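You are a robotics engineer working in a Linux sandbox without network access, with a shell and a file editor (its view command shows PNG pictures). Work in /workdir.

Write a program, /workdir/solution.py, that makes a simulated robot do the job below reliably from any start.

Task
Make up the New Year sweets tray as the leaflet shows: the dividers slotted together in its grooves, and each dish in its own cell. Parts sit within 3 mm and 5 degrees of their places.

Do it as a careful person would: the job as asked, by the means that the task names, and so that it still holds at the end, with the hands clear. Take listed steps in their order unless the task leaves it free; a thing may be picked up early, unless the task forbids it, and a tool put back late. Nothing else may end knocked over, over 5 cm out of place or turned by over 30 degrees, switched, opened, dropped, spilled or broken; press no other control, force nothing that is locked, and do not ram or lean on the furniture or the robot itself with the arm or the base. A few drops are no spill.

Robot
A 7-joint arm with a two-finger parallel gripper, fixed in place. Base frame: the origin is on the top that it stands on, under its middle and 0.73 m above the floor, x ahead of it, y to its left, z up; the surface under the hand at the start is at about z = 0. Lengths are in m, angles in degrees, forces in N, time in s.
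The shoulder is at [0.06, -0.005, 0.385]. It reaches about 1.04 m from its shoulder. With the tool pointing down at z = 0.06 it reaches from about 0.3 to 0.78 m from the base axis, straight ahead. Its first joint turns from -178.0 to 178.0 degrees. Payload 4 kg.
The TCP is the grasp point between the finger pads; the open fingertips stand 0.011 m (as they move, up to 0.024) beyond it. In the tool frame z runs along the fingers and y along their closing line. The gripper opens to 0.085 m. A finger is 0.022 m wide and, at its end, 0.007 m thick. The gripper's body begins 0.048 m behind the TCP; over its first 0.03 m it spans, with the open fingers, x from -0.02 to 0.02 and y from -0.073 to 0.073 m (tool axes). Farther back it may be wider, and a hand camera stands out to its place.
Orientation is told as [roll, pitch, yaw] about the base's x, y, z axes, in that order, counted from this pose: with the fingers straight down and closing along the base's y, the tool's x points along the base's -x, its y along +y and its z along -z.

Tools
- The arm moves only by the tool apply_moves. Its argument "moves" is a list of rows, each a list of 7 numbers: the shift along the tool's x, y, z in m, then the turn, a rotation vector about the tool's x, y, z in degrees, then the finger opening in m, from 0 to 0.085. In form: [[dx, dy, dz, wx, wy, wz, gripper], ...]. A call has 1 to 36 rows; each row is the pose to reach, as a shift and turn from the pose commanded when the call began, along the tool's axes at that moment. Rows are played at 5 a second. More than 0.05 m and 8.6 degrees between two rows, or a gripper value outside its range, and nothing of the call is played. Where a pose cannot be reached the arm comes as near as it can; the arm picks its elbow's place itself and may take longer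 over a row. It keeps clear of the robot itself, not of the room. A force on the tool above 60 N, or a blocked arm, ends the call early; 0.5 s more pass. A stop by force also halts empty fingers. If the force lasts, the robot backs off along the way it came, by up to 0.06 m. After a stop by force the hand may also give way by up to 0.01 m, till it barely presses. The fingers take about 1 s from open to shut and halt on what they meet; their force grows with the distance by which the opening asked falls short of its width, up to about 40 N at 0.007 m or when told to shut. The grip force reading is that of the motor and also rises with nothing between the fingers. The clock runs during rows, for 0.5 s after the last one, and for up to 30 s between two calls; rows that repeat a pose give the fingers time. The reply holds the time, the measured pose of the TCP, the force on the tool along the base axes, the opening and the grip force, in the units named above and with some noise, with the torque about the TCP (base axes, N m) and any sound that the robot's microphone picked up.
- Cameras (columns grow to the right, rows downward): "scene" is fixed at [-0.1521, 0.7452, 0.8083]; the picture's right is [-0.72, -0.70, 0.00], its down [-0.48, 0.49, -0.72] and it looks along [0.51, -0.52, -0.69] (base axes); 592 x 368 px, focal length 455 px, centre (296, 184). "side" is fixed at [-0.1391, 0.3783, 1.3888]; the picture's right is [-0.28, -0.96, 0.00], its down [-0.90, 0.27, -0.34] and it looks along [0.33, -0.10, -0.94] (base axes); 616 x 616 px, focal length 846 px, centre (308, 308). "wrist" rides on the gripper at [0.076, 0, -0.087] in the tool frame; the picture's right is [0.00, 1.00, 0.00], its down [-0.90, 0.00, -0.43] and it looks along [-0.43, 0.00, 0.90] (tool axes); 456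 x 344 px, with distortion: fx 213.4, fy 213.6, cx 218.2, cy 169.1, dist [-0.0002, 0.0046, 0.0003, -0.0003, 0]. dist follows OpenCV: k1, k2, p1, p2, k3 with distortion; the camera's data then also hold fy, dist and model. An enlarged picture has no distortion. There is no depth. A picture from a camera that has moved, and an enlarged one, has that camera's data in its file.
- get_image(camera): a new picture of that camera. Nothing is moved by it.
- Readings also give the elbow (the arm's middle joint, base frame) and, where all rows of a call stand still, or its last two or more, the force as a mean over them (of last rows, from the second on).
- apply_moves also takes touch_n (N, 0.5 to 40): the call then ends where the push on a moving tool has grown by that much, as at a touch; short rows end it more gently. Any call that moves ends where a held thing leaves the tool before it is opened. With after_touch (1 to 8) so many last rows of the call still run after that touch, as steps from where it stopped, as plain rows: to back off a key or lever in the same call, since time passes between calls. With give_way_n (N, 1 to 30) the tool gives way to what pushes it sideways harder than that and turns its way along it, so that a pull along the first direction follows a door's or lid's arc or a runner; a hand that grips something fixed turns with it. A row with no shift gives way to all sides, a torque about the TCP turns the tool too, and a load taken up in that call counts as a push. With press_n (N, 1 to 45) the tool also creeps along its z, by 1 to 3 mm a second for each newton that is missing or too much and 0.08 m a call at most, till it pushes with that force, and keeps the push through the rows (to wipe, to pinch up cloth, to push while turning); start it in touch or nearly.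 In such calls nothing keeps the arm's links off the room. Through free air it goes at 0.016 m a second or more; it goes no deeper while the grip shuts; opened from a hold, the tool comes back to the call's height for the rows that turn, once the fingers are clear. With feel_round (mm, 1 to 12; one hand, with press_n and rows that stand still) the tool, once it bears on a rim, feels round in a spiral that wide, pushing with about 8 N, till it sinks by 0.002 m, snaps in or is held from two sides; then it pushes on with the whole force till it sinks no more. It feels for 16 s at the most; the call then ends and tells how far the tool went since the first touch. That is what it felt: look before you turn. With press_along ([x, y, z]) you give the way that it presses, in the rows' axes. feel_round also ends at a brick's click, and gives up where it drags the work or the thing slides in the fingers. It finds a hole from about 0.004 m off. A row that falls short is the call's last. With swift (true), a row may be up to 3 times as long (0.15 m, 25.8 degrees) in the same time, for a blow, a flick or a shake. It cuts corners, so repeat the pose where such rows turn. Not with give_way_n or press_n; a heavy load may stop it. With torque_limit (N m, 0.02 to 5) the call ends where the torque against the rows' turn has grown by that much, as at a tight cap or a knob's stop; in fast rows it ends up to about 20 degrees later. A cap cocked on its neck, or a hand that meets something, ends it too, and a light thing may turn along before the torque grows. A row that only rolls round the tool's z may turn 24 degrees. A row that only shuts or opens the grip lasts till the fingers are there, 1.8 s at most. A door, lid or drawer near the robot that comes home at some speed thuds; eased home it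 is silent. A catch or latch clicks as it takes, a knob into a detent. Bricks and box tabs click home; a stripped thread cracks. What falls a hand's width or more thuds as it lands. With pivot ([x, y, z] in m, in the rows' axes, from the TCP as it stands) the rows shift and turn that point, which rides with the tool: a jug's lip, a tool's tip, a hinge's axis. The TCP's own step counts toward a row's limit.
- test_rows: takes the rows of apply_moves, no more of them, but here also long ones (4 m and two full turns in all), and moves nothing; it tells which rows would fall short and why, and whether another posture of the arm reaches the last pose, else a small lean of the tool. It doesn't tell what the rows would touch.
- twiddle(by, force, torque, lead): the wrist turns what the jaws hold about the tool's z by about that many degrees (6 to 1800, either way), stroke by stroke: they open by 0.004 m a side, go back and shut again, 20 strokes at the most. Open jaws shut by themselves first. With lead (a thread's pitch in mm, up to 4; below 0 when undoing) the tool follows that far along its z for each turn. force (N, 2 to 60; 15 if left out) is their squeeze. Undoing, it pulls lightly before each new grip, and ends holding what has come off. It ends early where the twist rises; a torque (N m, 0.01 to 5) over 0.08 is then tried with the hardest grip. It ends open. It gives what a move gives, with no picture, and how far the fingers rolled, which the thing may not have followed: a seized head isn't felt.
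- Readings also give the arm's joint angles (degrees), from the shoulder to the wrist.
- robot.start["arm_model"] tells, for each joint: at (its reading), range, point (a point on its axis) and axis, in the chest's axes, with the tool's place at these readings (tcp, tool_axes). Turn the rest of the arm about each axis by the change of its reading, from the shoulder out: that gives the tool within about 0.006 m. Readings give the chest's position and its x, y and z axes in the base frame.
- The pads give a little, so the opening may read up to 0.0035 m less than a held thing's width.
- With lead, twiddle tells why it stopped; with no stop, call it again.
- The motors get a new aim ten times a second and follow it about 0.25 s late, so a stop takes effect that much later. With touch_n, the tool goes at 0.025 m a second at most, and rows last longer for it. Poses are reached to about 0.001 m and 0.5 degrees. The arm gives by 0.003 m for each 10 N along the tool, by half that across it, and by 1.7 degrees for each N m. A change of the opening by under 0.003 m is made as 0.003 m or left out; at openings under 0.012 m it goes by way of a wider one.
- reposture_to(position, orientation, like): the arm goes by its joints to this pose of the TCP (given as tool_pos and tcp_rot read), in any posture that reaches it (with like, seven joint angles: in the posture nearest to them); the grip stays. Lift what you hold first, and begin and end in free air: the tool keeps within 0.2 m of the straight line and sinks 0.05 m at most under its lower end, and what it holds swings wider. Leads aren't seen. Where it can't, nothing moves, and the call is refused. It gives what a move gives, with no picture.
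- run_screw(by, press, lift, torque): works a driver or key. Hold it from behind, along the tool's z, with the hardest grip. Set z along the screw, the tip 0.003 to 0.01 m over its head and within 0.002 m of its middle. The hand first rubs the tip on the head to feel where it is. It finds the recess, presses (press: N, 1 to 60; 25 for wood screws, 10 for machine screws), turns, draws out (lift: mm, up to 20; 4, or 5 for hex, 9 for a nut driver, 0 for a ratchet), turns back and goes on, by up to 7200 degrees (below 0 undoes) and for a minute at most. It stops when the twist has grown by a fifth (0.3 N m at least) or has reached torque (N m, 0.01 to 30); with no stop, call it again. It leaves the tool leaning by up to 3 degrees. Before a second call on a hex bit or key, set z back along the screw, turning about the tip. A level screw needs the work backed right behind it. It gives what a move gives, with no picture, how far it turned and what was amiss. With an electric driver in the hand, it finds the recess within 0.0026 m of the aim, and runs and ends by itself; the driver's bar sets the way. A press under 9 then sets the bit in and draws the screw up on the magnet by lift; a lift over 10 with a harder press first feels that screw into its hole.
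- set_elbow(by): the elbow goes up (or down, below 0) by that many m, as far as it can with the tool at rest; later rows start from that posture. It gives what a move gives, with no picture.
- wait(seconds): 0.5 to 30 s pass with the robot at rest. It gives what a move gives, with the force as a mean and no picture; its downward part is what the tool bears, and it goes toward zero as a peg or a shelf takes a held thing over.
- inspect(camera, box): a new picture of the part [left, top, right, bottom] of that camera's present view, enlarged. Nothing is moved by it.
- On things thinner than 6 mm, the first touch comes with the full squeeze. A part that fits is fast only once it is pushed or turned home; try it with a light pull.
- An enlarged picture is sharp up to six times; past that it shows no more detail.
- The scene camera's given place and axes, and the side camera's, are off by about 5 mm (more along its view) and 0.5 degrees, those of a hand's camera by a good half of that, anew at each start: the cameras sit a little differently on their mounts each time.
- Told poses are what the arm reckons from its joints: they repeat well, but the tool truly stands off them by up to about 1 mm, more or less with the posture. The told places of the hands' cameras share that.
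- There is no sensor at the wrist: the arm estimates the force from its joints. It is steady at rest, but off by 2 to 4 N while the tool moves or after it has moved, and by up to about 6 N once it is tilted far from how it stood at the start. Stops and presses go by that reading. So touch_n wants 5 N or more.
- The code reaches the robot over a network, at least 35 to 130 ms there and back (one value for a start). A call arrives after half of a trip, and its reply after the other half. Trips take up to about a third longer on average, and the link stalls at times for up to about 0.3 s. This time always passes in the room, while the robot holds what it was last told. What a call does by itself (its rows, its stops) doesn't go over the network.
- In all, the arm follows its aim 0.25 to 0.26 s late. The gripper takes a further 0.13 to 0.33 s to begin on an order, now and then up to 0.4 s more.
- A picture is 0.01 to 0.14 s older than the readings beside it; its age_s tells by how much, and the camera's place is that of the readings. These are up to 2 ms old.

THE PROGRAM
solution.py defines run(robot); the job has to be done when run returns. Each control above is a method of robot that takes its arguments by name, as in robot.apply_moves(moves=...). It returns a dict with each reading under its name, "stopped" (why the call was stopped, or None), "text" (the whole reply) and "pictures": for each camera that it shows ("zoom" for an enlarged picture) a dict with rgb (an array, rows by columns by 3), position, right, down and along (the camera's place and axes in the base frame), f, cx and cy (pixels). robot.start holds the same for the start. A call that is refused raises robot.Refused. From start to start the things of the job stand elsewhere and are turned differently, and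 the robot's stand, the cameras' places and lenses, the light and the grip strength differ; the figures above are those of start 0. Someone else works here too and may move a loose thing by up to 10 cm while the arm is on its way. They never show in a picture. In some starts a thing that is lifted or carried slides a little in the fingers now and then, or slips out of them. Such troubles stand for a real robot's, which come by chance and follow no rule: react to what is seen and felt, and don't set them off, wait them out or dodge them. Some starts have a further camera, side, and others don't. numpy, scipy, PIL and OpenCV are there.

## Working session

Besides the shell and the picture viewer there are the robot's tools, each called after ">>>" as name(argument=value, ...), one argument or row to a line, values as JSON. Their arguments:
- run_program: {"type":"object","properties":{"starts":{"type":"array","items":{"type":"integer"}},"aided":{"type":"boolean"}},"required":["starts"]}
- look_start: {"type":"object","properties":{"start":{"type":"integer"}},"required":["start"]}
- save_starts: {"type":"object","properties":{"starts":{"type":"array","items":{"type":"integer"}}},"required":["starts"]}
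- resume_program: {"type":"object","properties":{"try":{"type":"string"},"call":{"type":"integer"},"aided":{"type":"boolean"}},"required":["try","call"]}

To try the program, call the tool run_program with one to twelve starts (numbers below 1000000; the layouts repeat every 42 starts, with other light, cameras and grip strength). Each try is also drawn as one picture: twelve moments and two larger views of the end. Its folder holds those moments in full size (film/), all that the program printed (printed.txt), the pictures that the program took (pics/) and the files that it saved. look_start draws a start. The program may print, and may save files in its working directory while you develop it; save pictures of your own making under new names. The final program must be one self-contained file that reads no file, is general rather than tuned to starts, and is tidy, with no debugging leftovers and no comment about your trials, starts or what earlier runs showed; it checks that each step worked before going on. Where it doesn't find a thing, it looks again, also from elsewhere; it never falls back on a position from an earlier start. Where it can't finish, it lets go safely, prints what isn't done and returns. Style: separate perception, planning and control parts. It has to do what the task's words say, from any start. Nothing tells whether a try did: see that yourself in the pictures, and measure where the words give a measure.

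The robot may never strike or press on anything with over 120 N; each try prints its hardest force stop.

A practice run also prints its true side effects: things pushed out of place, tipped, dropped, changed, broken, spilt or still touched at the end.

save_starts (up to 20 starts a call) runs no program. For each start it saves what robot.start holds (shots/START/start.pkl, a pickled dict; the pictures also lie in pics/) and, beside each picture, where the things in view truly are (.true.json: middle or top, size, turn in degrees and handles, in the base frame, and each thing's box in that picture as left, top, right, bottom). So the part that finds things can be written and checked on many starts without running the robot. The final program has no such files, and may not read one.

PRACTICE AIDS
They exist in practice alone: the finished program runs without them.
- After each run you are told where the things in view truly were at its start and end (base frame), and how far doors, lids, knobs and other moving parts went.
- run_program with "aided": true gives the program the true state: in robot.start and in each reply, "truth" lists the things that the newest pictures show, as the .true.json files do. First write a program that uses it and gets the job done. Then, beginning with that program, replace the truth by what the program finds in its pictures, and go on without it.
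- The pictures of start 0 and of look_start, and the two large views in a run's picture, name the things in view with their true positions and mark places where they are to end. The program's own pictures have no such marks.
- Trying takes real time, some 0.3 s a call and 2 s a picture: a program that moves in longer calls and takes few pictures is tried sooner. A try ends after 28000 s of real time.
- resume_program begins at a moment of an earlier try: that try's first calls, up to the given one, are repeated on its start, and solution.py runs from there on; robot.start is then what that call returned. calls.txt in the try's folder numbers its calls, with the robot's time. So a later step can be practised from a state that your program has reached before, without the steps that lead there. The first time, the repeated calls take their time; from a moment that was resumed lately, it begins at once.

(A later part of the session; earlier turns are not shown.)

```bash
cd /workdir && cat src/p5_job.py
```

```text
# ----------------------------------------------------------------------------
# The job
# ----------------------------------------------------------------------------

class Scout:
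    """Carries the camera about and keeps the scene up to date."""

    def __init__(self, hand, eyes, fixed_pictures):
        self.hand, self.eyes, self.scene = hand, eyes, hand.scene
        self.fixed_views = [View(picture, camera_of(picture), Calibration()) for picture in fixed_pictures]
        self.surveys = 0

    def view_from(self, pose):
        """The view from this pose, or from wherever the arm gets on the way."""
        try:
            self.hand.travel(pose, opening=FULL_OPENING)
        except Setback:
            self.hand.arm.unwind()
        return self.eyes.look()

    def views_all_round(self, middle, distance):
        twists = (130, 45, -45, -130)[::1 if self.hand.arm.pose.twist > 0 else -1]
        return [self.view_from(viewpoint(middle, distance, twist)) for twist in twists]

    def tray_guesses(self):
        yield from (spot_tray(view) for view in self.fixed_views)
        for angle in (30, 60, 0, -30):
            yield spot_tray(self.view_from(viewpoint(0.45 * heading(angle), 0.3)))

    def find_tray(self):
        """Finds the tray and, by views of it from all sides and two heights, how the wrist camera sits and sees."""
        calibration = self.eyes.calibration
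        for tray in filter(None, self.tray_guesses()):
            views = self.views_all_round(tray.centre, 0.19)
            balance_colours(views, tray, calibration)
            if tray := calibrate(views, spot_tray(views[0]) or tray, calibration):
                self.scene.move_tray(tray)
                for across in (0.06, -0.06):
                    views += self.views_round(tray.to_base((0, across, 0)), 0.085)
                return self.scene.move_tray(calibrate(views, tray, calibration) or tray)
        raise Setback("the tray wasn't found")

    def study_leaflet(self):
        """Finds the leaflet behind the tray and reads which dish goes where."""
        scene = self.scene
        for across in (-0.1, -0.2, 0.0, -0.3, 0.1):
            place = level(scene.tray.to_base((0.085, across, 0)), 0.22)
            pose = Pose(place, scene.tray.yaw, -25 * scene.tray.axes[:, 1])
            leaflet = find_leaflet(self.view_from(Pose.from_axes(pose.place, pose.axes, 30)))
            if leaflet:
                close = self.eyes.look(leaflet.to_base(PANEL_PLACE + circle(0.09, 0)))
                scene.leaflet = find_leaflet(close) or leaflet
                scene.arrangement = read_leaflet(close, scene.leaflet)
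                if scene.arrangement:
                    return
        raise Setback("the leaflet couldn't be read")

    def survey(self):
        """Looks over the whole board, each time from another side, for the parts that aren't in their places."""
        scene, views = self.scene, []
        outward, swing = ((0.05, 0), (0.0, 70), (0.1, -70))[self.surveys % 3]
        self.surveys += 1
        for across in (0.42, 0.2, -0.05, -0.3):
            pose = viewpoint(level(scene.tray.to_base((outward, across, 0)), BOARD_TOP), 0.25)
            views.append(self.view_from(Pose(pose.place, scene.tray.yaw - 180 + swing, pose.lean)))
        scene.board = scene.board or find_board(views, scene.tray)
        require(scene.board, "the board wasn't found")
        for number in range(len(scene.berths), len(DIVIDER_LENGTHS)):
            divider = spot_divider(views, DIVIDER_LENGTHS[number], scene.bare_board())
            if not divider:
                break
            scene.berths[number] = scene.things[number] = divider
        allowed = dict.fromkeys(set(SWEETS) - scene.placed, scene.workspace())
        scene.things.update(spot_dishes(views, allowed, scene.support, scene.dishes(without=allowed), roughly=True))

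    def views_round(self, middle, distance):
        """Goes to two viewpoints on opposite sides of a point, and gives the whole view from each."""
        for pose in sorted(opposite_viewpoints(self.scene, middle, distance), key=self.hand.arm.pose.swing_to):
            yield self.view_from(pose)

    def locate(self, *names):
        """Measures parts afresh from two sides, and with them the tray. Gives the names of those that it saw."""
        scene = self.scene
        middle = np.mean([scene.things[name].centre for name in names], axis=0)
        wide, close = [], {name: [] for name in names}
        for view in self.views_round(middle, 0.08 + 0.6 * max(scene.things[name].size[0] for name in names)):
            wide.append(view)
            for name in names:
                close[name].append(self.eyes.look_at(scene.things[name], 0.012))
        if gap(middle, scene.tray.centre) < 0.12:
            self.follow_tray(wide)
        found = {}
        for name in names:
            thing = scene.things[name]
            if name in SWEETS:
                found.update(spot_dishes(close[name], {name: Plan.near(thing.centre, 0.03)}, scene.support,
                                         scene.dishes(without=[name])))
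            elif divider := fit_divider(close[name], thing):
                found[name] = divider
        scene.things.update(found)
        return list(found)

    def search_divider(self, number):
        """Looks from all sides for a divider that has fallen, first where it was last seen."""
        scene = self.scene
        last = scene.things.pop(number, scene.berths[number])
        for point in (last.centre, *scene.tray.to_base([(0.05, across, 0) for across in (0, -0.22, 0.22)])):
            middle = level(point, TRAY_FLOOR)
            views = self.views_all_round(middle, 0.165)
            if gap(middle, scene.tray.centre) < 0.12:
                self.follow_tray(views)
            known = scene.fixtures() + [thing for name, thing in scene.things.items() if name not in SWEETS]
            if divider := spot_fallen_divider(views, DIVIDER_LENGTHS[number], middle, known):
                corners = divider.corners()
                sunk = scene.support(corners[:, :2]).min() - corners[:, 2].min()
                scene.things[number] = divider.moved(UP * max(sunk, 0))
                return

    def find(self, name, disturbed):
        """Measures a part where it was last seen, or else searches for it. Tells whether it was found.

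        A divider that may have been disturbed is searched for at once, since from two sides alone
        the edge of a lying one can look like the top of a standing one.
        """
        scene = self.scene

        def measured():
            return (name in scene.things and (name in SWEETS or abs(scene.things[name].roll) < 5)
                    and bool(self.locate(name)))

        if not (disturbed and name in scene.berths) and measured():
            return True
        if name in scene.berths:
            self.search_divider(name)
            return measured() or name in scene.things
        scene.things.pop(name, None)
        self.survey()
        return measured()

    def follow_tray(self, views=None):
        """Measures the tray afresh, which stands loose on the board."""
        views = views or list(self.views_round(self.scene.tray.centre, 0.19))
        for spans in ((0.004, 0.002), (0.015, 0.008, 0.004, 0.002)):
            tray, share = fit_tray(views, self.scene.tray, spans)
            if share > 0.6:
                return self.scene.move_tray(tray)
        return self.find_tray()


def measure_held_divider(hand, eyes):
    """Finds the line on which the pads hold a divider, while the pale board is behind it. Tells whether it could."""
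    held, view = hand.held, eyes.look(hand.arm.pose.to_base([(0.02, 0, 0.006), (0.09, 0, 0.006)]))
    seen, share = fit_body([view], held, divider_contours, (0, 0.002, 0, 0, 0, 1), (0.003, 0.001), held.axes)
    if share > 0.4:
        hand.held = seen
    return share > 0.4


class DividerFitter:
    """Takes a divider from its rack and slides it into its grooves."""

    NUDGES = ((0, 0, 0), (0, 0.0007, 0), (0, -0.0007, 0), (0.0009, 0, 0), (-0.0009, 0, 0))  # after each miss

    def __init__(self, hand, eyes, scout):
        self.hand, self.eyes, self.scout = hand, eyes, scout
        self.arm, self.scene = hand.arm, hand.scene
        self.nudges = [itertools.cycle(self.NUDGES) for _ in DIVIDER_LENGTHS]
        self.taken = set()

    def can_take(self, number):
        return self.scene.things[number].tilt < 2 and divider_grasp(self.scene, number) is not None

    def move(self, number):
        self.pick(number)
        require(measure_held_divider(self.hand, self.eyes), "it can't be made out in the fingers")
        slot = self.sight_slot(number)
        if self.insert(slot.moved(slot.axes @ next(self.nudges[number]))):
            self.hand.let_go(0.016)
        else:
            self.hand.put_back()
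            self.scout.follow_tray()

    def pick(self, number):
        scene, divider = self.scene, self.scene.things[number]
        grasp, opening = divider_grasp(scene, number)
        self.hand.travel(grasp.backed(APPROACH), opening=opening)
        seen, share = fit_body([self.eyes.look()], divider, divider_contours, (0, 0.003, 0, 0, 0, 2),
                               (0.004, 0.002), divider.axes)
        require(share > 0.5, "it isn't where it was")
        scene.things[number] = seen
        if number not in self.taken:
            scene.berths[number] = seen
            self.taken.add(number)
        self.hand.take(number, grasp.shifted(seen.centre - divider.centre), DIVIDER_THICKNESS)

    def sight_slot(self, number):
        """Carries the divider over its slot, and finds that slot's line in the same view as the divider's."""
        hand, scene = self.hand, self.scene
        slot = scene.slot(number, hand.held.yaw)
        hand.travel(tool_for(hand.held, self.arm.pose, slot).at_height(0.16))
        tray, share = fit_body([self.eyes.look()], scene.tray, tray_contours, (0, 0.002, 0, 0, 0, 0.5),
                               (0.003, 0.002), slot.axes)
        if share < 0.5:
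            hand.put_back()
            self.scout.follow_tray()
            raise Setback("the tray isn't where it was")
        return slot.carried(scene.tray, tray)

    def insert(self, slot):
        """Lines the divider up just over the rim and lowers it. Tells whether it went well into the grooves."""
        hand, arm = self.hand, self.arm
        for _ in range(4):
            hand.move(tool_for(hand.held, arm.pose, slot).shifted(UP * 0.046), step=0.015)
            hand.move(tool_for(hand.held, arm.pose, slot).shifted(UP * 0.033), step=0.005, touch_n=7)
            if misfit(hand.held, slot) < 0.0005:
                break
        height = tool_for(hand.held, arm.pose, slot).place[2]
        hand.move(arm.aim.at_height(height - 0.002), step=0.003, touch_n=7)
        if 0.001 < arm.pose.place[2] - height < 0.012:
            hand.move(arm.aim.at_height(height - 0.003), step=0.002, touch_n=12)
        return arm.pose.place[2] - height < 0.012


class DividerRescuer:
    """Gets a fallen divider a step back toward its rack.

    It is stood in the rack if its faces can be grasped. Else it is taken by its edges and laid across the tray,
    where they can. Where there is no room for that either, it is first pushed into the open.
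    """

    def __init__(self, hand, eyes):
        self.hand, self.eyes = hand, eyes
        self.arm, self.scene = hand.arm, hand.scene

    def move(self, number):
        divider = self.scene.things[number]
        if grasp := first_sound(self.scene, number, face_grasps(divider)):
            self.stand_in_rack(number, *grasp)
        elif grasp := first_sound(self.scene, number, edge_grasps(divider)):
            self.lay_across_tray(number, *grasp)
        else:
            self.push(number)

    def stand_in_rack(self, number, grasp, opening, held):
        hand, berth = self.hand, self.scene.berths[number]
        hand.travel(grasp.backed(APPROACH), opening=opening)
        self.scene.things[number] = held
        hand.take(number, grasp, DIVIDER_THICKNESS)
        berth = min(berth, berth.moved(0, turn(UP * 180)),
                    key=lambda goal: abs(tool_for(hand.held, self.arm.pose, goal, twist=0.0).twist))
        hand.travel(tool_for(hand.held, self.arm.pose, berth, twist=0.0).shifted(UP * 0.05))
        measure_held_divider(hand, self.eyes)
        release = tool_for(hand.held, self.arm.pose, berth)
        hand.move(release.shifted(UP * 0.025), step=0.01)
        hand.move(release.shifted(UP * -0.008), step=0.003, touch_n=7)
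        hand.let_go(0.016)

    def lay_across_tray(self, number, grasp, opening, held):
        hand, arm = self.hand, self.arm
        hand.travel(grasp.backed(APPROACH), opening=opening)
        hand.feel_down(grasp)
        self.scene.things[number] = held
        hand.lift(number, breadth(held, grasp))
        release = ledge_for(self.scene, number, hand.held, arm.pose)
        require(release, "there is no place to lay it")
        hand.travel(release.shifted(UP * 0.03))
        hand.move(release.shifted(UP * -0.003), step=0.003, touch_n=6)
        hand.let_go(hand.width + 0.01)

    def push(self, number):
        hand, arm, scene = self.hand, self.arm, self.scene
        plan = push_for(scene, number)
        require(plan, "there is no room to take it")
        pose, stroke = plan
        hand.travel(pose.backed(APPROACH), opening=0.0)
        hand.feel_down(pose)
        hand.move(arm.aim.shifted(stroke), step=0.005, touch_n=10)
        clear = arm.aim.shifted(-0.004 * unit(stroke))
        hand.move(clear, clear.backed(APPROACH), step=0.01)
        scene.things[number] = scene.things[number].moved(stroke)
        scene.missed.clear()


class DishSetter:
    """Takes a dish toward its cell."""

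    def __init__(self, hand, eyes, scout):
        self.hand, self.eyes, self.scout = hand, eyes, scout
        self.arm, self.scene = hand.arm, hand.scene

    def move(self, colour):
        grasp, release, goal = self.choose_move(colour)
        self.pick(colour, grasp)
        self.hand.travel(release.pose.shifted(UP * 0.055))
        self.measure_held(colour)
        if self.set_down(release.pose, goal):
            self.hand.let_go(release.opening)
        else:
            self.hand.put_back()
            self.scene.missed.append(release.pose)
            self.scout.follow_tray()

    def choose_move(self, colour):
        for grasp, release, goal in dish_moves(self.scene, colour):
            if self.arm.can_follow(*route(self.scene, self.arm.aim, grasp.pose.backed(APPROACH)), grasp.pose,
                                   *route(self.scene, grasp.pose, release.pose)):
                return grasp, release, goal
        raise Setback("there is no way to take it")

    def pick(self, colour, grasp):
        dish = self.scene.things[colour]
        self.hand.travel(grasp.pose.backed(APPROACH), opening=grasp.opening)
        seen, share = fit_body([self.eyes.look_at(dish, 0.008)], dish, partial(dish_contours, colour),
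                               (0.005, 0.005, 0, 0, 0, 0), (0.004, 0.002, 0.001))
        if share < 0.4:
            del self.scene.things[colour]
            self.scene.missed.append(grasp.pose)
            raise Setback("it isn't where it was")
        self.scene.things[colour] = seen
        self.hand.take(colour, grasp.pose.shifted(seen.centre - dish.centre), grasp.width)

    def measure_held(self, colour):
        """Finds how the dish sits in the fingers."""
        held, pose = self.hand.held, self.arm.pose
        held = held.moved(-pose.to_own(held.centre)[1] * pose.axes[:, 1])
        seen, share = fit_body([self.eyes.look_at(held, 0.012)], held, partial(dish_contours, colour),
                               (0.005, 0.001, 0.005, 0, 8, 0), (0.008, 0.004, 0.002, 0.001), pose.axes)
        self.hand.held = seen if share > 0.6 else held

    def set_down(self, release, goal):
        """Lowers the dish to its goal. Tells whether it got there without catching on something."""
        hand = self.hand
        planned = hand.held.carried(self.arm.pose, release)
        upright = Body(goal.centre, turn(turn_between(planned.up, goal.up)) @ planned.axes, goal.size)
        release = leaned_into_reach(tool_for(planned, release, upright), goal.centre)
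        hand.move(release.shifted(UP * 0.04), step=0.01)
        hand.move(release.shifted(UP * -0.0015), step=0.003, touch_n=7)
        return self.arm.pose.place[2] < release.place[2] + 0.008


class Job:
    """Places the parts one by one, each checked before the next: the long divider, the short ones, the dishes."""

    MOVES, RETRIES, ROUNDS = 8, 6, 3

    def __init__(self, robot):
        self.scene = Scene()
        self.arm = Arm(robot)
        self.hand, eyes = Hand(self.arm, self.scene), Eyes(robot, self.arm)
        pictures = robot.start["pictures"]
        self.scout = Scout(self.hand, eyes, [pictures[name] for name in ("scene", "side") if name in pictures])
        self.fitter, self.setter = (worker(self.hand, eyes, self.scout) for worker in (DividerFitter, DishSetter))
        self.rescuer = DividerRescuer(self.hand, eyes)
        self.disturbed = False  # whether there was a setback since a part was last found
        self.corrected = set()  # the dishes that have had their second go

    def unplaced(self):
        parts = [*range(len(DIVIDER_LENGTHS)), *(self.scene.arrangement or SWEETS)]
        return [name for name in parts if name not in self.scene.placed]

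    def work(self):
        for step in (self.scout.find_tray, self.scout.study_leaflet, self.scout.survey):
            self.persist(step)
        for _ in range(self.ROUNDS):
            for name in self.unplaced():
                self.place(name)
            self.persist(self.check_all)
            if not self.unplaced():
                return
        raise Setback("the last check wasn't passed")

    def place(self, name):
        """Works on a part until it is seen in its place."""
        for _ in range(self.MOVES):
            self.persist(partial(self.advance, name))
            if name in self.scene.placed:
                return
        raise Setback(f"{describe(name)} wouldn't go into its place")

    def advance(self, name):
        """Measures a part and, unless it is in its place, moves it toward that place."""
        require(self.scout.find(name, self.disturbed), f"{describe(name)} wasn't found")
        self.disturbed = False
        if self.accept(name):
            self.scene.placed.add(name)
        elif name in SWEETS:
            self.setter.move(name)
        else:
            (self.fitter if self.fitter.can_take(name) else self.rescuer).move(name)

    def accept(self, name):
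        """Whether a part may stay as it is. A dish that is only just in its place gets a second go."""
        offset = self.scene.offset(name)
        if name in SWEETS and name not in self.corrected and WELL_PLACED < offset < TOLERANCE:
            self.corrected.add(name)
            return False
        return offset < TOLERANCE

    def check_all(self):
        """Measures all parts once more, since setting one down may have shifted another."""
        scene = self.scene
        scene.placed = {name for name in self.scout.locate(*scene.placed) if scene.offset(name) < TOLERANCE}

    def persist(self, step):
        """Does a step, and tries it anew after each setback."""
        for _ in range(self.RETRIES - 1):
            try:
                return step()
            except Setback:
                self.recover()
        return step()

    def recover(self):
        """Gets the hand empty and clear, and the arm into its usual posture."""
        self.disturbed = True
        if self.hand.name is not None:
            with suppress(Setback):
                self.hand.put_back()
        if self.hand.name is not None:
            self.hand.let_go(self.hand.width + 0.008)
        self.arm.move(self.arm.aim.backed(APPROACH), step=0.01)
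        self.arm.unwind()


def describe(name):
    if name in SWEETS:
        return f"the {name} dish"
    return ("the long divider", "the left short divider", "the right short divider")[name]


def run(robot):
    job = Job(robot)
    try:
        job.work()
    except Setback as trouble:
        with suppress(Setback):
            job.recover()
        print(f"Stopped: {trouble}. Not done: {', '.join(map(describe, job.unplaced())) or 'the last check'}.")
    else:
        print("The dividers and the dishes are in their places.")
```

```bash
cd /workdir && cat src/p0_header.py src/p3_planning.py
```

```text
"""Makes up the New Year sweets tray as its leaflet shows."""

import itertools
from contextlib import suppress
from dataclasses import dataclass, field
from functools import lru_cache, partial

import cv2
import numpy as np
from scipy import ndimage
from scipy.optimize import least_squares, linear_sum_assignment
from scipy.spatial.transform import Rotation

# The robot (m, degrees).
SHOULDER = np.array([0.06, 0.0, 0.385])
UPPER_ARM, FOREARM, TOOL_LENGTH = 0.421, 0.314, 0.31
MID_TWIST = -178.0  # the tool's yaw, counted from the arm's bearing, with the last joint centred
FULL_OPENING = 0.085
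NEAREST_WRIST, FARTHEST_WRIST = 0.252, 0.715  # from the shoulder
CAMERA_PLACE = np.array([0.076, 0.0, -0.087])

TOLERANCE = 0.0022  # how far off its place a part may be measured
WELL_PLACED = 0.0017  # a dish that is farther off is set down once more

# The kit (m). Heights count from the table.
BOARD_SIZE = np.array([0.32, 0.86])
BOARD_TOP, BOARD_LIP = 0.012, 0.021
TRAY_SIZE = np.array([0.165, 0.24])
TRAY_WALL, TRAY_FLOOR, TRAY_RIM = 0.010, 0.024, 0.054
CELL_PITCH = 0.075
CELLS = CELL_PITCH * np.array([(x, y, 0) for x in (0.5, -0.5) for y in (1, 0, -1)])  # far row first, from the left
LONG, SHORT = 0.227, 0.152
DIVIDER_LENGTHS = (LONG, SHORT, SHORT)
DIVIDER_THICKNESS, DIVIDER_HEIGHT, DIVIDER_CHAMFER = 0.005, 0.030, 0.0015
RACK_FLOOR, RACK_HEIGHT = 0.004, 0.014
RACK_BLOCKS = {LONG: (0.082, 0.016, 0.036), SHORT: (0.05, 0.016, 0.06)}  # from the middle, along, across
DISH_RADIUS, DISH_HEIGHT, DISH_WALL = 0.028, 0.044, 0.002
DISH_PROFILE = ((0.028, 0.022), (0.0273, -0.014), (0.022, -0.022))  # radius at height over the middle
LEAFLET_SIZE, LEAFLET_SLOPE = np.array([0.323, 0.42, 0.02]), 55.0
PANEL_SIZE = np.array([0.094, 0.139])  # the leaflet's drawing of the tray from above
PANEL_PLACE = np.array([-0.093, -0.126, 0.01])  # from the leaflet's middle: up its slope, to the left, to its face


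# ----------------------------------------------------------------------------
# Planning
# ----------------------------------------------------------------------------

APPROACH = 0.035  # the last stretch to a grasp runs along the fingers
ROBOT_BASE = Body.standing((0.015, 0.04, 0.05), 0, (0.226, 0.37, 0.1))


@dataclass
class Scene:
    """Where everything is believed to be. Dividers go by their number, dishes by their colour."""
    tray: Body = None
    board: Body = None
    leaflet: Body = None
    berths: dict = field(default_factory=dict)  # how each divider stood in its rack
    things: dict = field(default_factory=dict)
    placed: set = field(default_factory=set)  # the parts that were last seen in their places
    arrangement: list = None  # the dishes' colours, in the order of CELLS
    missed: list = field(default_factory=list)  # the grasps that have failed since a part was last moved

    @property
    def racks(self):
        return [block for berth in self.berths.values() for block in rack_under(berth)]

    def dishes(self, without=()):
        return [thing for name, thing in self.things.items() if name in SWEETS and name not in without]

    def dividers(self):
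        return [thing for name, thing in self.things.items() if name not in SWEETS]

    def slot(self, number, near_yaw=0.0):
        """The place of a divider in the tray; number 0 is the long one."""
        offset, yaw = ((0, 90), (0.5, 0), (-0.5, 0))[number]
        centre = level(self.tray.to_base((0, offset * CELL_PITCH, 0)), TRAY_RIM - DIVIDER_HEIGHT / 2)
        return Body.standing(centre, wrapped(self.tray.yaw + yaw, near_yaw, 180),
                             (DIVIDER_LENGTHS[number], DIVIDER_THICKNESS, DIVIDER_HEIGHT))

    def cell(self, colour):
        """The place of a dish in the tray."""
        centre = self.tray.to_base(CELLS[self.arrangement.index(colour)])
        return dish_at(level(centre, TRAY_FLOOR + DISH_HEIGHT / 2)).moved(0, self.tray.axes)

    def offset(self, name):
        """How far a dish's axis is off its place at the worst; for a divider, its ends, across and in height."""
        thing = self.things[name]
        place, axis = (self.cell(name), UP) if name in SWEETS else (self.slot(name, thing.yaw), np.array([1, 0, 0]))
        ends = np.outer((-0.5, 0.5), place.size * axis)
        off = np.maximum(place.to_own(thing.to_base(ends)) - ends, (-np.inf, -np.inf, 0))  # none is under the floor
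        return float(np.linalg.norm(off * (1 - 0.7 * axis), axis=1).max())

    def untried(self, pose):
        """Whether a grasp differs from those that have failed."""
        return all(np.linalg.norm(pose.place - missed.place) > 0.012
                   or np.abs(np.diag(pose.axes.T @ missed.axes)).min() < 0.94 for missed in self.missed)

    def move_tray(self, tray):
        """Takes note of where the tray now stands, with all that is in it."""
        for name in self.placed:
            self.things[name] = self.things[name].carried(self.tray, tray)
        self.tray = tray

    def support(self, places):
        """The height of the ground at these places on the plan."""
        points = np.insert(places, 2, BOARD_TOP / 2, axis=-1)
        in_tray = self.tray.box_distance(points + UP * BOARD_TOP) < 0
        return np.select([in_tray, self.board.box_distance(points) < 0], [TRAY_FLOOR, BOARD_TOP], 0.0)

    def workspace(self):
        """Where on the plan a loose thing may be."""
        points = Plan.points(BOARD_TOP / 2)
        behind = np.abs(self.leaflet.to_own(points)[..., 1]) < LEAFLET_SIZE[1] / 2 + 0.02
        behind &= self.leaflet.to_own(points)[..., 2] < 0
        return (self.board.box_distance(points) < 0.14) & (ROBOT_BASE.box_distance(points) > 0) & ~behind

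    def bare_board(self):
        """Where on the plan the board is clear of the tray and the known racks."""
        points = Plan.points(BOARD_TOP + RACK_HEIGHT)
        room = np.min([body.box_distance(points) for body in (self.tray, *self.berths.values())], axis=0)
        return (self.board.box_distance(Plan.points(BOARD_TOP / 2)) < 0) & (room > 0.015)

    def fixtures(self):
        """Boxes for all that stays put."""
        def part(body, offset, size, top):
            return Body.standing(level(body.to_base((*offset, 0)), top / 2), body.yaw, (*size, top))

        edge = (TRAY_SIZE - TRAY_WALL) / 2
        boxes = [ROBOT_BASE, self.leaflet, self.board, *self.racks, part(self.tray, (0, 0), TRAY_SIZE, TRAY_FLOOR),
                 part(self.board, (BOARD_SIZE[0] / 2 - 0.004, 0), (0.01, BOARD_SIZE[1]), BOARD_LIP)]
        for side in (-1, 1):
            boxes.append(part(self.tray, (side * edge[0], 0), (TRAY_WALL, TRAY_SIZE[1]), TRAY_RIM))
            boxes.append(part(self.tray, (0, side * edge[1]), (TRAY_SIZE[0], TRAY_WALL), TRAY_RIM))
        return boxes

    def distances(self, points, without=None):
        """How far each point is from the table and from all but one thing; exact up to 0.1 m."""
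        middle = points.reshape(-1, 3).mean(axis=0)
        spread = np.linalg.norm(points - middle, axis=-1).max()
        measures = [box.box_distance for box in self.fixtures()]
        measures += [thing.cylinder_distance if name in SWEETS else thing.box_distance
                     for name, thing in self.things.items() if name != without]
        return np.min([points[..., 2]] + [measure(points) for measure in measures
                                          if measure(middle) < spread + 0.1], axis=0)

    def clearances(self, poses, opening, width, without=None):
        """The least gap between the hand and anything else, for each pose, while the fingers shut to this width."""
        openings = np.linspace(opening, width, int(np.ceil((opening - width) / 0.015)) + 1)
        points, radii = map(np.concatenate, zip(*map(hand_spheres, openings)))
        return (self.distances(np.array([pose.to_base(points) for pose in poses]), without) - radii).min(axis=1)


@lru_cache
def hand_spheres(opening):
    """Points on the gripper, closest together at the front of its parts, and spheres for its camera and the wrist."""
    shares = np.array([*itertools.product([0], np.linspace(0, 1, 4), np.linspace(0, 1, 6)),
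                       *itertools.product((0.1, 0.25, 0.4, 0.6, 0.8, 1), (0, 1), (0, 0.5, 1))])
    points = [ndimage.map_coordinates(part[..., k], shares.T, order=1)
              for part in hand_parts(opening) for k in range(3)]
    points = np.array(points).reshape(-1, 3, len(shares)).transpose(0, 2, 1).reshape(-1, 3)
    spheres = [(*(CAMERA_PLACE - (0, 0, 0.008)), 0.034)] + [(0, 0, z, 0.05) for z in np.arange(-0.11, -0.35, -0.04)]
    spheres = np.vstack([np.insert(points, 3, 0, axis=1), spheres])
    return spheres[:, :3], spheres[:, 3]


def upper_arm(pose):
    """The way from the shoulder to the elbow, with the elbow as high as it goes."""
    distance, direction = np.linalg.norm(pose.reach), unit(pose.reach)
    along = min((UPPER_ARM ** 2 - FOREARM ** 2 + distance ** 2) / (2 * distance), UPPER_ARM)
    return along * direction + np.sqrt(UPPER_ARM ** 2 - along ** 2) * unit(UP - direction[2] * direction)


def within_reach(pose):
    """Whether the arm takes this pose with its elbow up, its wrist not bent back, and some room left in its joints."""
    if not NEAREST_WRIST <= np.linalg.norm(pose.reach) <= FARTHEST_WRIST or abs(pose.twist) > 160:
        return False
    forearm = unit(pose.reach - upper_arm(pose))
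    side = unit(np.cross(UP, pose.reach))
    inward, aside = pose.axes[:, 2] @ np.cross(side, forearm), pose.axes[:, 2] @ side
    bend = angle_between(forearm, pose.axes[:, 2])
    last_joint = pose.twist + np.degrees(np.arctan2(aside, inward))
    return bend < 110 and inward > -0.17 and (bend < 25 or abs(last_joint) < 165)


def leaned_into_reach(pose, pivot=None):
    """The pose, leaned about a point toward or away from the robot as far as the arm's reach asks for."""
    pivot = pose.place if pivot is None else pivot
    for _ in range(30):
        distance = np.linalg.norm(pose.reach)
        way = int(distance > FARTHEST_WRIST - 0.001) - int(distance < NEAREST_WRIST + 0.001)
        if not way:
            break
        leaned = Pose(pose.place, pose.yaw, pose.lean + 2 * way * unit(np.cross(pivot - SHOULDER, UP)))
        pose = leaned.at(pivot - leaned.axes @ pose.to_own(pivot))
    return pose


def viewpoint(target, distance, twist=0.0):
    """A pose that points at the target from above, with the TCP at this distance."""
    return leaned_into_reach(Pose(target + UP * distance, bearing(target - SHOULDER) + MID_TWIST + twist), target)


def opposite_viewpoints(scene, target, distance):
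    """Two poses that put the camera on opposite sides of the target, slantwise to the tray's grid."""
    twist = wrapped(scene.tray.yaw + 45 - bearing(target - SHOULDER) - MID_TWIST, 90, 90)
    return [viewpoint(target, distance, twist), viewpoint(target, distance, twist - 180)]


def route(scene, start, end, cargo=()):
    """Poses that lead from start to end over everything; cargo holds a held thing's corners in the tool frame."""
    points, radii = hand_spheres(0.07)
    points, radii = np.vstack([points, *cargo]), np.append(radii, np.zeros(len(cargo)))
    top = max([TRAY_RIM] + [thing.centre[2] + DISH_RADIUS for thing in scene.things.values()])
    stand = scene.leaflet and Body(scene.leaflet.to_base(-0.15 * UP), scene.leaflet.axes, LEAFLET_SIZE + 0.3 * UP)
    count = int(max(gap(start.place, end.place) / 0.08, start.swing_to(end) / 30)) + 1
    poses = []
    for share in np.linspace(0, 1, count + 1):
        pose = start.toward(end, share)
        pose = pose.at_height(max(pose.place[2], top + 0.012 - np.min(points @ pose.axes[2] - radii)))
        while stand and np.min(stand.box_distance(pose.to_base(points)) - radii) < 0.016:
            pose = pose.shifted(0.01 * stand.up)
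        poses.append(leaned_into_reach(pose))
    return poses + [end]


def divider_grasp(scene, number):
    """The grasp on a standing divider by its faces, and the finger opening for it; None where there is no room.

    A short one is taken off its middle, so that the fingers miss the long one at the crossing.
    """
    divider, options = scene.things[number], []
    target = scene.slot(number)
    for half_turns, opening in itertools.product((0, 1), (0.03, 0.018)):
        pose = Pose.from_axes(divider.centre, turn(UP * (divider.yaw + 180 * half_turns)) @ TOOL_DOWN)
        pose = pose.shifted((0.017 if number else 0.0) * pose.axes[:, 0] + UP * (DIVIDER_HEIGHT / 2 + 0.006))
        room = scene.clearances([pose], opening, DIVIDER_THICKNESS, number)[0]
        if within_reach(pose) and room > 0 and scene.untried(pose):
            cost = abs(pose.twist) / 200 + abs(wrapped(pose.yaw - target.yaw, period=180)) / 400
            options.append((cost - min(room, 0.006) * 200 - opening, pose, opening))
    return min(options, key=lambda option: option[0])[1:] if options else None


def finger_places(divider, slants):
    """Ways to put the fingers on a divider, best first: how far along it, at what slant, and which way round."""
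    stations = sorted(np.linspace(-1, 1, 13) * (divider.size[0] / 2 - 0.007), key=abs)
    return [(station, turn(UP * 180 * half_turns) @ turn((0, slant, 0)) @ TOOL_DOWN)
            for slant, station, half_turns in itertools.product(slants, stations, (0, 1))]


def righted(divider):
    """The stances that the closing fingers can bring a divider to, each with how far a finger sweeps it along.

    One that lies is scooped up: the lower finger carries its top edge along till it is square to the fingers.
    One that leans is tipped upright about its foot.
    """
    roll, side = abs(divider.roll), np.sign(divider.roll)
    if roll < 55:
        yield divider, 0.0
    if 5 < roll < 45:
        yield divider.rolled(-side * roll, -DIVIDER_HEIGHT / 2), DIVIDER_HEIGHT * np.sin(np.radians(roll))
    for lean in (50, 55, 45, 35):
        if 0 < roll - lean <= 45:
            held = divider.rolled(side * (lean - roll), DIVIDER_HEIGHT / 2)
            sweep = (divider.centre[2] - held.centre[2] + 0.002) * 2 / np.sin(np.radians(lean))
            yield held.moved(sweep * side * held.axes[:, 1]), sweep


def face_grasps(divider):
    """Grasps on the faces of a divider in any pose, best first, as (pose, opening, the divider once it is held)."""
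    for held, sweep in righted(divider):
        for (station, axes), spare in itertools.product(finger_places(divider, (0, 15, -15)), (0.014, 0.007)):
            opening = round(2 * sweep + DIVIDER_THICKNESS + spare, 3)
            tips = held.to_base((station, 0, DIVIDER_HEIGHT / 2 - 0.016))
            pose = Pose.from_axes(tips, held.axes @ axes).backed(fingertip(opening))
            yield pose, opening, held.moved((fingertip(DIVIDER_THICKNESS) - fingertip(opening)) * pose.axes[:, 2])


def edge_grasps(divider):
    """Grasps on the long edges of a divider, with the fingertips level with the lower edge, as face_grasps gives.

    Where the fingers stand a little askew to it they set it square; from above, they stand a sloping one on edge.
    """
    side = np.sign(divider.roll)
    slope = divider.roll - 90 * side
    for askew in (0, 9, -9, -slope) if abs(slope) > 18 else (0, 9, -9):
        frame, depth = divider.rolled(askew - 90 * side), DIVIDER_HEIGHT / 2 * abs(np.sin(np.radians(askew)))
        held = divider.rolled(askew)
        if abs(askew) > 18:
            held = held.rolled(90 * np.sign(slope)).moved((DIVIDER_HEIGHT / 2 - depth) * frame.up)
        for (station, axes), spare in itertools.product(finger_places(divider, (0, 10, -10)), (0.012, 0.007)):
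            opening = DIVIDER_HEIGHT + spare
            pose = Pose.from_axes(frame.to_base((station, 0, -depth)), frame.axes @ axes).backed(fingertip(opening))
            if pose.tilt < 45:
                yield pose, opening, held


def breadth(body, pose):
    """How wide a box is between the fingers."""
    return float(np.ptp(pose.to_own(body.corners())[:, 1]))


def first_sound(scene, number, grasps):
    """The first of these grasps on a divider that is in reach with room to spare; else the first with any room.

    After each miss it asks for more room beside the fingers.
    """
    tight, wary = None, 0.004 * len(scene.missed)
    for pose, opening, held in grasps:
        if not (opening <= FULL_OPENING and abs(pose.twist) < 135 and scene.untried(pose) and within_reach(pose)):
            continue
        room = scene.clearances([pose], opening, opening, number)[0]
        if room > (0.002 if tight else 0.0) and within_reach(pose.backed(APPROACH)):
            way_in = [pose.backed(distance) for distance in (0.0015, 0.012, APPROACH)]
            room = min(room, scene.clearances(way_in, opening + wary, breadth(held, pose), number).min())
            if room > 0.002:
                return pose, opening, held
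            tight = tight or (room > 0 and (pose, opening, held))
    return tight or None


def ledge_for(scene, number, held, holding):
    """The pose that lays a held divider across the tray, flat or sloping, best so that a finger gets under it."""
    sides, anyhow = (0,) if number == 0 else (CELL_PITCH / 2, -CELL_PITCH / 2), None
    width = breadth(held, holding)
    for roll, along, across, side, half_turns in itertools.product(
            (90, -90, 50, -50, 130, -130), (0, 0.02, -0.02), (0, -0.06, 0.06), sides, (0, 1)):
        centre = level(scene.tray.to_base((side + along, across, 0)), TRAY_RIM + DIVIDER_THICKNESS / 2)
        lying = Body.standing(centre, scene.tray.yaw + 180 * half_turns, held.size).rolled(90 * np.sign(roll))
        pose = tool_for(held, holding, lying.rolled(roll - lying.roll, np.sign(abs(roll) - 90) * DIVIDER_HEIGHT / 2),
                        twist=0.0)
        if (pose.tilt < 55 and within_reach(pose)
                and scene.clearances([pose.backed(0.004)], width + 0.01, width)[0] > 0):
            if first_sound(scene, number, itertools.islice(face_grasps(lying), 20)):
                return pose
            anyhow = anyhow or pose
    return anyhow


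def skin_of(divider):
    return divider.to_base(np.array(list(itertools.product(np.linspace(-1, 1, 41), (-1, 1), np.linspace(-1, 1, 7))))
                           * divider.size / 2)


def pushing_pose(scene, number, stroke):
    """Where the shut fingers go down behind a divider to push it with this stroke; None where there is no room."""
    divider = scene.things[number]
    frame = Body.standing(divider.centre, bearing(stroke), divider.size)
    skin = frame.to_own(skin_of(divider))
    for aside, share, yaw in itertools.product((0, -0.006, 0.006, -0.012, 0.012), (0.3, 0.6), (0, 180, 90, 270)):
        ahead = skin[np.abs(skin[:, 1] - aside) < 0.008]
        if not len(ahead):
            continue
        rear = ahead[ahead[:, 0] < ahead[:, 0].min() + 0.006]
        tips = frame.to_base((rear[:, 0].min() - 0.018, aside, min(rear[:, 2].min() + share * np.ptp(rear[:, 2]),
                                                                  rear[:, 2].max() - 0.003)))
        pose = Pose.from_axes(tips, turn(UP * (frame.yaw + yaw)) @ TOOL_DOWN).backed(fingertip(0))
        pose = leaned_into_reach(leaned_into_reach(pose.shifted(stroke), tips + stroke).shifted(-stroke), tips)
        pose = pose.shifted(UP * (tips[2] - pose.to_base(hand_spheres(0.0)[0])[:, 2].min()))
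        path = [pose.shifted(part * stroke) for part in np.linspace(0, 1, 6)] + [pose.backed(0.02)]
        if (abs(pose.twist) < 135 and scene.untried(pose) and all(map(within_reach, path))
                and scene.clearances(path, 0.0, 0.0, number).min() > 0.001):
            return pose
    return None


def push_for(scene, number):
    """A push that brings a divider to where it can be taken, or else any push, as (pose, stroke)."""
    divider, anyhow = scene.things[number], None
    skin = skin_of(divider)
    snug = min(scene.distances(skin, without=number).min(), 0) - 0.002
    for distance, angle in itertools.product((0.02, 0.04, 0.06, 0.08), (90, -90, 0, 180)):
        shift = distance * heading(divider.yaw + angle)
        if scene.distances(skin + np.linspace(0, 1, 9)[:, None, None] * shift, without=number).min() < snug:
            continue
        stroke = shift + 0.007 * unit(shift)
        if pose := pushing_pose(scene, number, stroke):
            pushed = divider.moved(0.8 * shift)
            if first_sound(scene, number, itertools.chain(edge_grasps(pushed), face_grasps(pushed))):
                return pose, stroke
            anyhow = pose, stroke
    return anyhow


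def tool_for(held, holding, goal, twist=None):
    """The pose that brings a held thing to its goal, when the tool now stands at holding."""
    axes = goal.axes @ held.axes.T @ holding.axes
    return Pose.from_axes(goal.centre - axes @ holding.to_own(held.centre), axes,
                          holding.twist if twist is None else twist)


def misfit(divider, slot):
    """How far the worse end of a divider lies off its slot, seen from above."""
    feet = np.array([[-1, 0, -1], [1, 0, -1]]) * divider.size / 2
    return float(np.abs(slot.to_own(divider.to_base(feet)) - feet)[:, :2].max())


@dataclass
class Hold:
    """How the fingers sit on a dish, in its own frame: where their tips end, the tool's axes, and the width held."""
    tips: np.ndarray
    axes: np.ndarray
    width: float


@dataclass
class Grasp:
    """A pose of the tool with the fingers open round a dish."""
    pose: Pose
    opening: float
    width: float
    cost: float


def hold_across(slant, depth):
    """The hold across a dish with the fingers at this slant to its axis; depth runs from 1 (full) to 0 (the tips)."""
    axes = turn((0, slant, 0)) @ TOOL_DOWN
    share, end = np.clip((abs(slant) - 15) / 75, 0, 1), np.sign(np.round(-1.7 * axes[2, 2]))
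    full = UP * 0.014 * (1 - share) + (0.008 + 0.002 * share) * axes[:, 2]
    least = UP * (0.0025 + 0.0135 * end) + (0.002 if end else -0.004) * axes[:, 2]
    return Hold(least + depth * (full - least), axes, 2 * DISH_RADIUS)


def hold_by_ends(side, depth):
    """The hold on a dish by its foot and its lip."""
    axes = turn((90 * side, 0, 0)) @ TOOL_DOWN
    return Hold((0.024 * depth - 0.016) * axes[:, 2], axes, DISH_HEIGHT)


def dish_grasps(scene, colour, dish, hold, most_tilt):
    """The cheapest sound grasps on a dish with this hold. The fingers stand less wide where there is little room."""
    frame = turn(UP * bearing(dish.up)) @ turn((0, dish.tilt, 0)) if 1 < dish.tilt < 179 else dish.axes
    poses = []
    for roll in range(0, 360, 15):
        rolled = turn(dish.up * roll) @ frame
        axes = rolled @ hold.axes
        if angle_between(axes[:, 2], -UP) <= most_tilt and abs(axes[2, 1]) < 0.4:
            pose = Pose.from_axes(dish.centre + rolled @ hold.tips, axes).backed(fingertip(hold.width))
            if scene.untried(pose) and all(map(within_reach, (pose, pose.backed(APPROACH), pose.shifted(UP * 0.05)))):
                poses.append(pose)
    for opening in (hold.width + 0.014, hold.width + 0.004) if poses else ():
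        rooms = scene.clearances(poses, opening, hold.width, colour)
        grasps = [Grasp(pose, opening, hold.width, pose.tilt / 10 + (pose.tilt / 45) ** 2 + (pose.twist / 150) ** 4
                        + 2 * abs(pose.axes[2, 1]) + 2 * max(1 - room / 0.008, 0) - 200 * (opening - hold.width))
                  for pose, room in zip(poses, rooms) if room > 0]
        if grasps:
            return sorted(grasps, key=lambda grasp: grasp.cost)[:2]
    return []


def free_places(scene, colour):
    """A few places on the board, apart from each other, with the most room and the easiest reach."""
    points = Plan.points(BOARD_TOP + RACK_HEIGHT)[::3, ::3].reshape(-1, 3)
    points = points[np.all(np.abs(scene.board.to_own(points)[:, :2]) < BOARD_SIZE / 2 - 0.045, axis=1)]
    others = [scene.tray, *scene.racks, *(thing for name, thing in scene.things.items() if name != colour)]
    room = np.min([other.box_distance(points) for other in others], axis=0)
    radius = np.linalg.norm((points - SHOULDER)[:, :2], axis=1)
    way = np.linalg.norm(points - scene.things[colour].centre, axis=1)
    order = np.argsort(0.2 * np.abs(radius - 0.43) + 0.05 * way - np.minimum(room, 0.09))
    places = []
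    for point in points[order][room[order] > 0.045]:
        if len(places) < 3 and all(gap(point, place) > 0.08 for place in places):
            places.append(point)
    return places


def dish_stages(scene, colour):
    """Where a dish may go next, best first, as (goals, the holds to try at each depth, the tool's greatest tilt).

    It goes straight into its cell if it can. Else it is put on the board, as near to upright as the hand can turn it.
    """
    dish, places = scene.things[colour], free_places(scene, colour)
    straight = [partial(hold_across, slant) for slant in (0, -5, 5, -10, 10)]
    slanted = straight + [partial(hold_across, sign * slant)
                          for slant in (*range(15, 180, 10), 90, 180) for sign in (-1, 1)]
    yield [scene.cell(colour)], straight, 12
    yield [dish_at(level(place, BOARD_TOP + DISH_HEIGHT / 2)) for place in places], slanted, 65
    if dish.tilt > 45:
        lying = [dish_at(level(place, BOARD_TOP + DISH_RADIUS), heading(bearing(place - SHOULDER) + side))
                 for place in places for side in (-70, 70)]
        yield lying, slanted + [partial(hold_by_ends, side) for side in (-1, 1)], 65
        yield [dish_at(level(place, BOARD_TOP + DISH_HEIGHT / 2), -UP) for place in places], slanted, 65


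def dish_moves(scene, colour):
    """Ways to take a dish toward its cell, best first, as (grasp, release, goal)."""
    for (goals, holds, most_tilt), depth in itertools.product(dish_stages(scene, colour), (1.0, 0.5, 0.0)):
        moves = []
        for hold in (hold_at(depth) for hold_at in holds):
            grasps = dish_grasps(scene, colour, scene.things[colour], hold, 65)
            moves += [(grasp.cost + release.cost + 0.2 * rank + grasp.pose.swing_to(release.pose) / 720,
                       grasp, release, goal)
                      for rank, goal in enumerate(goals) if grasps
                      for release in dish_grasps(scene, colour, goal, hold, most_tilt) for grasp in grasps]
        for move in sorted(moves, key=lambda move: move[0])[:4]:
            yield move[1:]
```

```bash
cd /workdir && cat dev.py x_slip.py x_wall.py ts2.py
```

```text
# ---------------- dev wrapper (not part of the final program) ----------------
import pickle as _pk, time as _tm, builtins as _bi, traceback as _tb, sys as _sys
_log=[None]; _rec=[None]; _fits=[]
def LOG(*a):
    if _log[0]: _bi.print(*a,file=_log[0],flush=True)
def _mm(v): return '['+' '.join('%.1f'%(x*1e3) for x in v)+']'
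def _short(t): return f"{t['name'].split()[0][:5]}{np.round(np.array(t['centre'])*1e3).astype(int).tolist()}y{t['yaw']:.0f}".replace(' ','')+(f"t{t['tilt']}" if t['tilt'] else '')
class _Rec:
    def __init__(s,r):
        s._r=r; s.start=r.start; s.Refused=r.Refused; s.n=0; s.calls=[('start',{},r.start)]; s.seen={}; s.truth=r.start.get('truth')
        s._diff(r.start)
    def _diff(s,o):
        out=[]
        if o.get('truth'): o['truth']=[dict(dict(yaw=0,tilt=0),**t) for t in o['truth'] if 'centre' in t and any(w in t['name'] for w in('dish','divider','tray','board'))]
        for t in o.get('truth') or []:
            k=_short(t); old=s.seen.setdefault(t['name'],[])
            if k not in old[-2 if 'short' in t['name'] else -1:]: old.append(k); out.append(k)
        if o.get('truth'): s.truth=o['truth']
        return ' '.join(out)
    def __getattr__(s,name):
        def call(**k):
            s.n+=1
            try: o=getattr(s._r,name)(**k)
            except Exception as e:
                LOG(f'#{s.n}',name,'REFUSED',e); s.calls.append((name,k,{})); raise
            s.calls.append((name,k,o))
            if 'tool_pos' in o and name!='inspect':
                extra=[l for l in o['text'].split('\n') if l.split(':')[0] not in('time','tool_pos','tcp_rot','wrist_force','mean force','wrist_torque','grip_width','gripper_force','joint angles','elbow','chest position','chest axes',"joints allow a turn about the tool's z of")]
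                LOG(f"#{s.n} t{o['time']:.0f} n{len(k.get('moves',[]))}{'T' if 'touch_n' in k else ''}",_mm(o['tool_pos']),str(o['tcp_rot']).replace(' ',''),'F'+str(np.round(o['wrist_force']).astype(int).tolist()).replace(' ',''),'w%.1f/%.0f'%(o['grip_width']*1e3,o['gripper_force']),(o['stopped'] or '').replace('the force on the tool changed by as much as was asked; the commanded pose now lies on the row\'s line, as far along as the tool got','TOUCH'),*[e for e in extra if not e.startswith('stopped')],s._diff(o))
            else: LOG(f'#{s.n}',name[:4],o['text'][:150] if name=='test_rows' else '',s._diff(o))
            return o
        return call
def _vs(b):
    T=[t for t in (_rec[0].truth or []) if abs(max(t['size'])-max(b.size))<.004] if _rec[0] else []
    if not T: return ''
    t=min(T,key=lambda t:np.linalg.norm(b.centre-t['centre']))
    return 'err'+_mm(b.centre-t['centre'])+' true y%.0f t%s'%(t['yaw'],t['tilt'])
def _body(b): return 'None' if b is None else _mm(b.centre)+' y%.2f t%.1f@%.0f '%(b.yaw,b.tilt,bearing(b.up))+_vs(b)
_fit_body=fit_body
def fit_body(views,body,contour,freedom,spans,frame=np.eye(3)):
    b,sh=_fit_body(views,body,contour,freedom,spans,frame)
    who=_sys._getframe(1).f_code.co_name; colour=contour.args[0] if hasattr(contour,'args') else contour.__name__
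    if who not in('fit_dish','settled'):
        LOG('   fit',who,colour,'share %.2f'%sh,'d'+_mm((b.centre-body.centre)@frame),_body(b))
        _fits.append((who,[getattr(v,'call',None) for v in views],body,colour,freedom,spans,frame,b,sh))
    return b,sh
def _logged(name,owner=None,fmt=lambda r:r):
    f=getattr(owner,name) if owner else globals()[name]
    def g(*a,**k):
        r=f(*a,**k); LOG('   '+name,*[x for x in a if isinstance(x,(int,str))],fmt(r)); return r
    setattr(owner,name,g) if owner else globals().__setitem__(name,g)
_mm1=lambda r:'None' if r is None else '%.2f'%(r*1e3)
_logged('misfit',fmt=_mm1); _logged('read_leaflet'); _logged('calibrate',fmt=_body); _logged('spot_divider',fmt=_body)
SCORES=[]
_refine=refine_divider
def refine_divider(*a,**k):
    r=_refine(*a,**k); SCORES.append(r[0]); return r
SCORES.append(0)
_logged('spot_fallen_divider',fmt=lambda b:'s%.2f '%max(SCORES[-8:])+_body(b)+(' roll%.0f'%b.roll if b else ''))
_off=Scene.offset
def _off2(s,n):
    r=_off(s,n)
    if _sys._getframe(1).f_code.co_name not in('<listcomp>',): LOG('   offset',n,_mm1(r))
    return r
Scene.offset=_off2
_spot_dishes=spot_dishes
def spot_dishes(views,allowed,support,known,roughly=False):
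    r=_spot_dishes(views,allowed,support,known,roughly)
    for c in allowed: LOG('   spot',c,'c%.2f'%dish_scores(views,c,r[c].centre[None],r[c].up)[0] if c in r else '',_body(r.get(c)))
    _fits.append(('spot',[getattr(v,'call',None) for v in views],dict(r),list(allowed),list(known),support.__self__.tray,support.__self__.board))
    return r
_look=Eyes.look
def _look2(self,points=None):
    v=_look(self,points); v.call=_rec[0].n; _rec[0].calls[-1][2]['hand']=(v.hand[0].place,v.hand[0].yaw,v.hand[0].lean,v.hand[1]); _rec[0].cal=self.calibration; return v
Eyes.look=_look2
def _wrap(C,name):
    f=getattr(C,name)
    def g(self,*a,**k):
        LOG('>>',name,*[x for x in a if isinstance(x,(int,str))]); return f(self,*a,**k)
    setattr(C,name,g)
for _C in (Job,Scout,DividerFitter,DividerRescuer,DishSetter):
    for _n in [n for n in vars(_C) if n[0]!='_' and n not in('view_from','views_round','views_all_round','can_take','find','tray_guesses','unplaced','persist') and callable(getattr(_C,n))]: _wrap(_C,_n)
for _n in ('take','let_go','put_back'): _wrap(Hand,_n)
_si=Setback.__init__
def _si2(self,*a): LOG('!! SETBACK',*a); Exception.__init__(self,*a)
Setback.__init__=_si2
_run=run
def _plain(x):
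    if isinstance(x,Body): return ('Body',x.centre,x.axes,x.size)
    if isinstance(x,dict): return {k:_plain(v) for k,v in x.items()}
    if isinstance(x,(list,tuple)): return [_plain(v) for v in x]
    return x
def run(robot):
    _log[0]=open('log.txt','w'); rec=_rec[0]=_Rec(robot); t0=_tm.time(); c0=_tm.process_time(); del _fits[:]
    try: _run(rec)
    except Exception:
        LOG(_tb.format_exc()); raise
    finally:
        LOG('real %.0f cpu %.0f'%(_tm.time()-t0,_tm.process_time()-c0))
        for _,_,o in rec.calls:
            for p in o.get('pictures',{}).values(): p['rgb']=cv2.imencode('.png',p['rgb'])[1]
        cal=rec.__dict__.get('cal')
        _pk.dump(dict(calls=rec.calls,fits=_plain(_fits),cal=cal and (cal.mount,cal.grey)),open('calls.pkl','wb'))


# ---- experiment: let each part go once, somewhere on its way ----
_job=[None]; _done=set(); _rng=[None]
_ji=Job.__init__
def _ji2(self,robot):
    _ji(self,robot); _job[0]=self; _done.clear()
    _rng[0]=np.random.default_rng(int(abs(robot.start['pictures']['scene']['position'][0])*1e6)+SEED)
Job.__init__=_ji2
_travel=Hand.travel
def _travel2(self,pose,opening=None):
    rng=_rng[0]; who=_sys._getframe(1).f_code.co_name
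    if self.name is not None and self.name not in _done and who in('sight_slot','move') and (self.name in SWEETS)in KINDS and (self.name not in SWEETS or gap(pose.place,self.scene.tray.centre)<.11):
        _done.add(self.name)
        if rng.uniform()>SHARE: return _travel(self,pose,opening)
        arm=self.arm; start=arm.aim; dish=self.name in SWEETS
        goal=pose.at_height(max(pose.place[2],.125)); start=start.at_height(.125)
        if dish:
            goal=goal.at_height(.135); start=start.at_height(.135)
            s=np.clip(1-rng.uniform(.02,.2)/max(gap(start.place,goal.place),.05),0,1)
        else: s=rng.uniform(0,1)**1.5
        p=start.toward(goal,s).shifted(np.append(rng.normal(0,.006,2),0)); p=leaned_into_reach(Pose(p.place,p.yaw,p.lean+np.append(np.clip(rng.normal(0,14 if dish else 5,2),-25,25),0)))
        self.move(start,p); keep=arm.opening
        way=unit(goal.place-start.place)*(rng.uniform(.05,.1) if dish else rng.uniform(0,.04))
        arm.move(p.shifted(way),opening=self.width+.012,step=.025 if dish else .012,rest=2)
        LOG('DROP',self.name)
        self.move(arm.aim.shifted(UP*.03)); self.move(arm.aim,opening=keep,rest=4)
    return _travel(self,pose,opening)
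Hand.travel=_travel2
STOP=False
_place=Job.place
def _place2(self,name):
    if STOP and name in SWEETS: raise Setback('stop after dividers')
    return _place(self,name)
Job.place=_place2


# ---- experiment: let each divider go beside the tray's outer wall, record the search views, leave it there ----
def run_wall(robot):
    job=Job(robot); hand,arm,scene,scout=job.hand,job.arm,job.scene,job.scout
    rng=np.random.default_rng(int(abs(robot.start['pictures']['scene']['position'][0])*1e6))
    for step in (scout.find_tray,scout.study_leaflet,scout.survey): job.persist(step)
    walls={0:(1,0) if rng.random()<.75 else (-1,0)}
    order=[0,1] if rng.random()<.4 else [1]
    if order==[1]: job.place(0)
    for number in order[:1]:
        scout.find(number,False); job.fitter.pick(number)
        side=np.array((*walls.get(number,(0,-1)),0.)); half=abs(side[:2]@TRAY_SIZE)/2
        lean=rng.choice([0,0,12,22,35,45]); out=scene.tray.axes@side; along=np.cross(UP,out)
        yaw=wrapped(bearing(along),hand.held.yaw,180); off=half+.0045+.015*np.sin(np.radians(lean))*1.2+rng.uniform(0,.003)
        g=Body.standing(level(scene.tray.centre+off*out+along*(rng.uniform(-.01,.05) if number else rng.uniform(-.02,.02)),.062),yaw,hand.held.size)
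        g=g.moved(0,turn(-along*lean*.6))
        pose=leaned_into_reach(tool_for(hand.held,arm.pose,g)); hand.travel(pose.shifted(UP*.04)); hand.move(pose,step=.005,touch_n=7)
        LOG('DROP',number,lean); hand.let_go(.02)
        scene.things[number]=g.moved(np.append(rng.normal(0,.03,2),0)-.03*out)
        for point in (scene.things[number].centre,g.centre+.02*out,scene.tray.to_base((.05,0,0))):
            LOG('>> search_divider',number)
            views=scout.views_all_round(level(point,TRAY_FLOOR),.165); LOG('   spot_fallen_divider s0.00 None')
_run=run_wall
from ts import *
import lib
def new(i):
    c=S[i]; V,sc=load(c); t0=time.process_time(); ev=[EdgeView(v,sc) for v in V]
    d=spot_fallen_divider(ev,DIVIDER_LENGTHS[c['number']],c['mid'],sc.fixtures()+sc.dividers())
    return i,'%.2f '%LAST[0]+err(c,d)+' n%d'%sum(len(e.stray_places) for e in ev),time.process_time()-t0
if __name__=='__main__':
    if len(sys.argv)>2: P[:]=eval(sys.argv[2])
    res=table(new,sys.argv[1],None); prev=None
    for i,r,t in res:
        c=S[i]
        if c['name']!=prev: print('\n'+c['name'][:3]+c['name'][9:],end=' '); prev=c['name']
        print(f'[{i}] '+r if 'ok' not in r else r[1:4],end=' ')
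    print('\nok',sum('ok' in r for _,r,_ in res),'bad',sum('BAD' in r for _,r,_ in res),'ghost',sum('GHOST' in r for _,r,_ in res),'of',len(res),'cpu %.1f'%np.mean([t for *_,t in res]))
```

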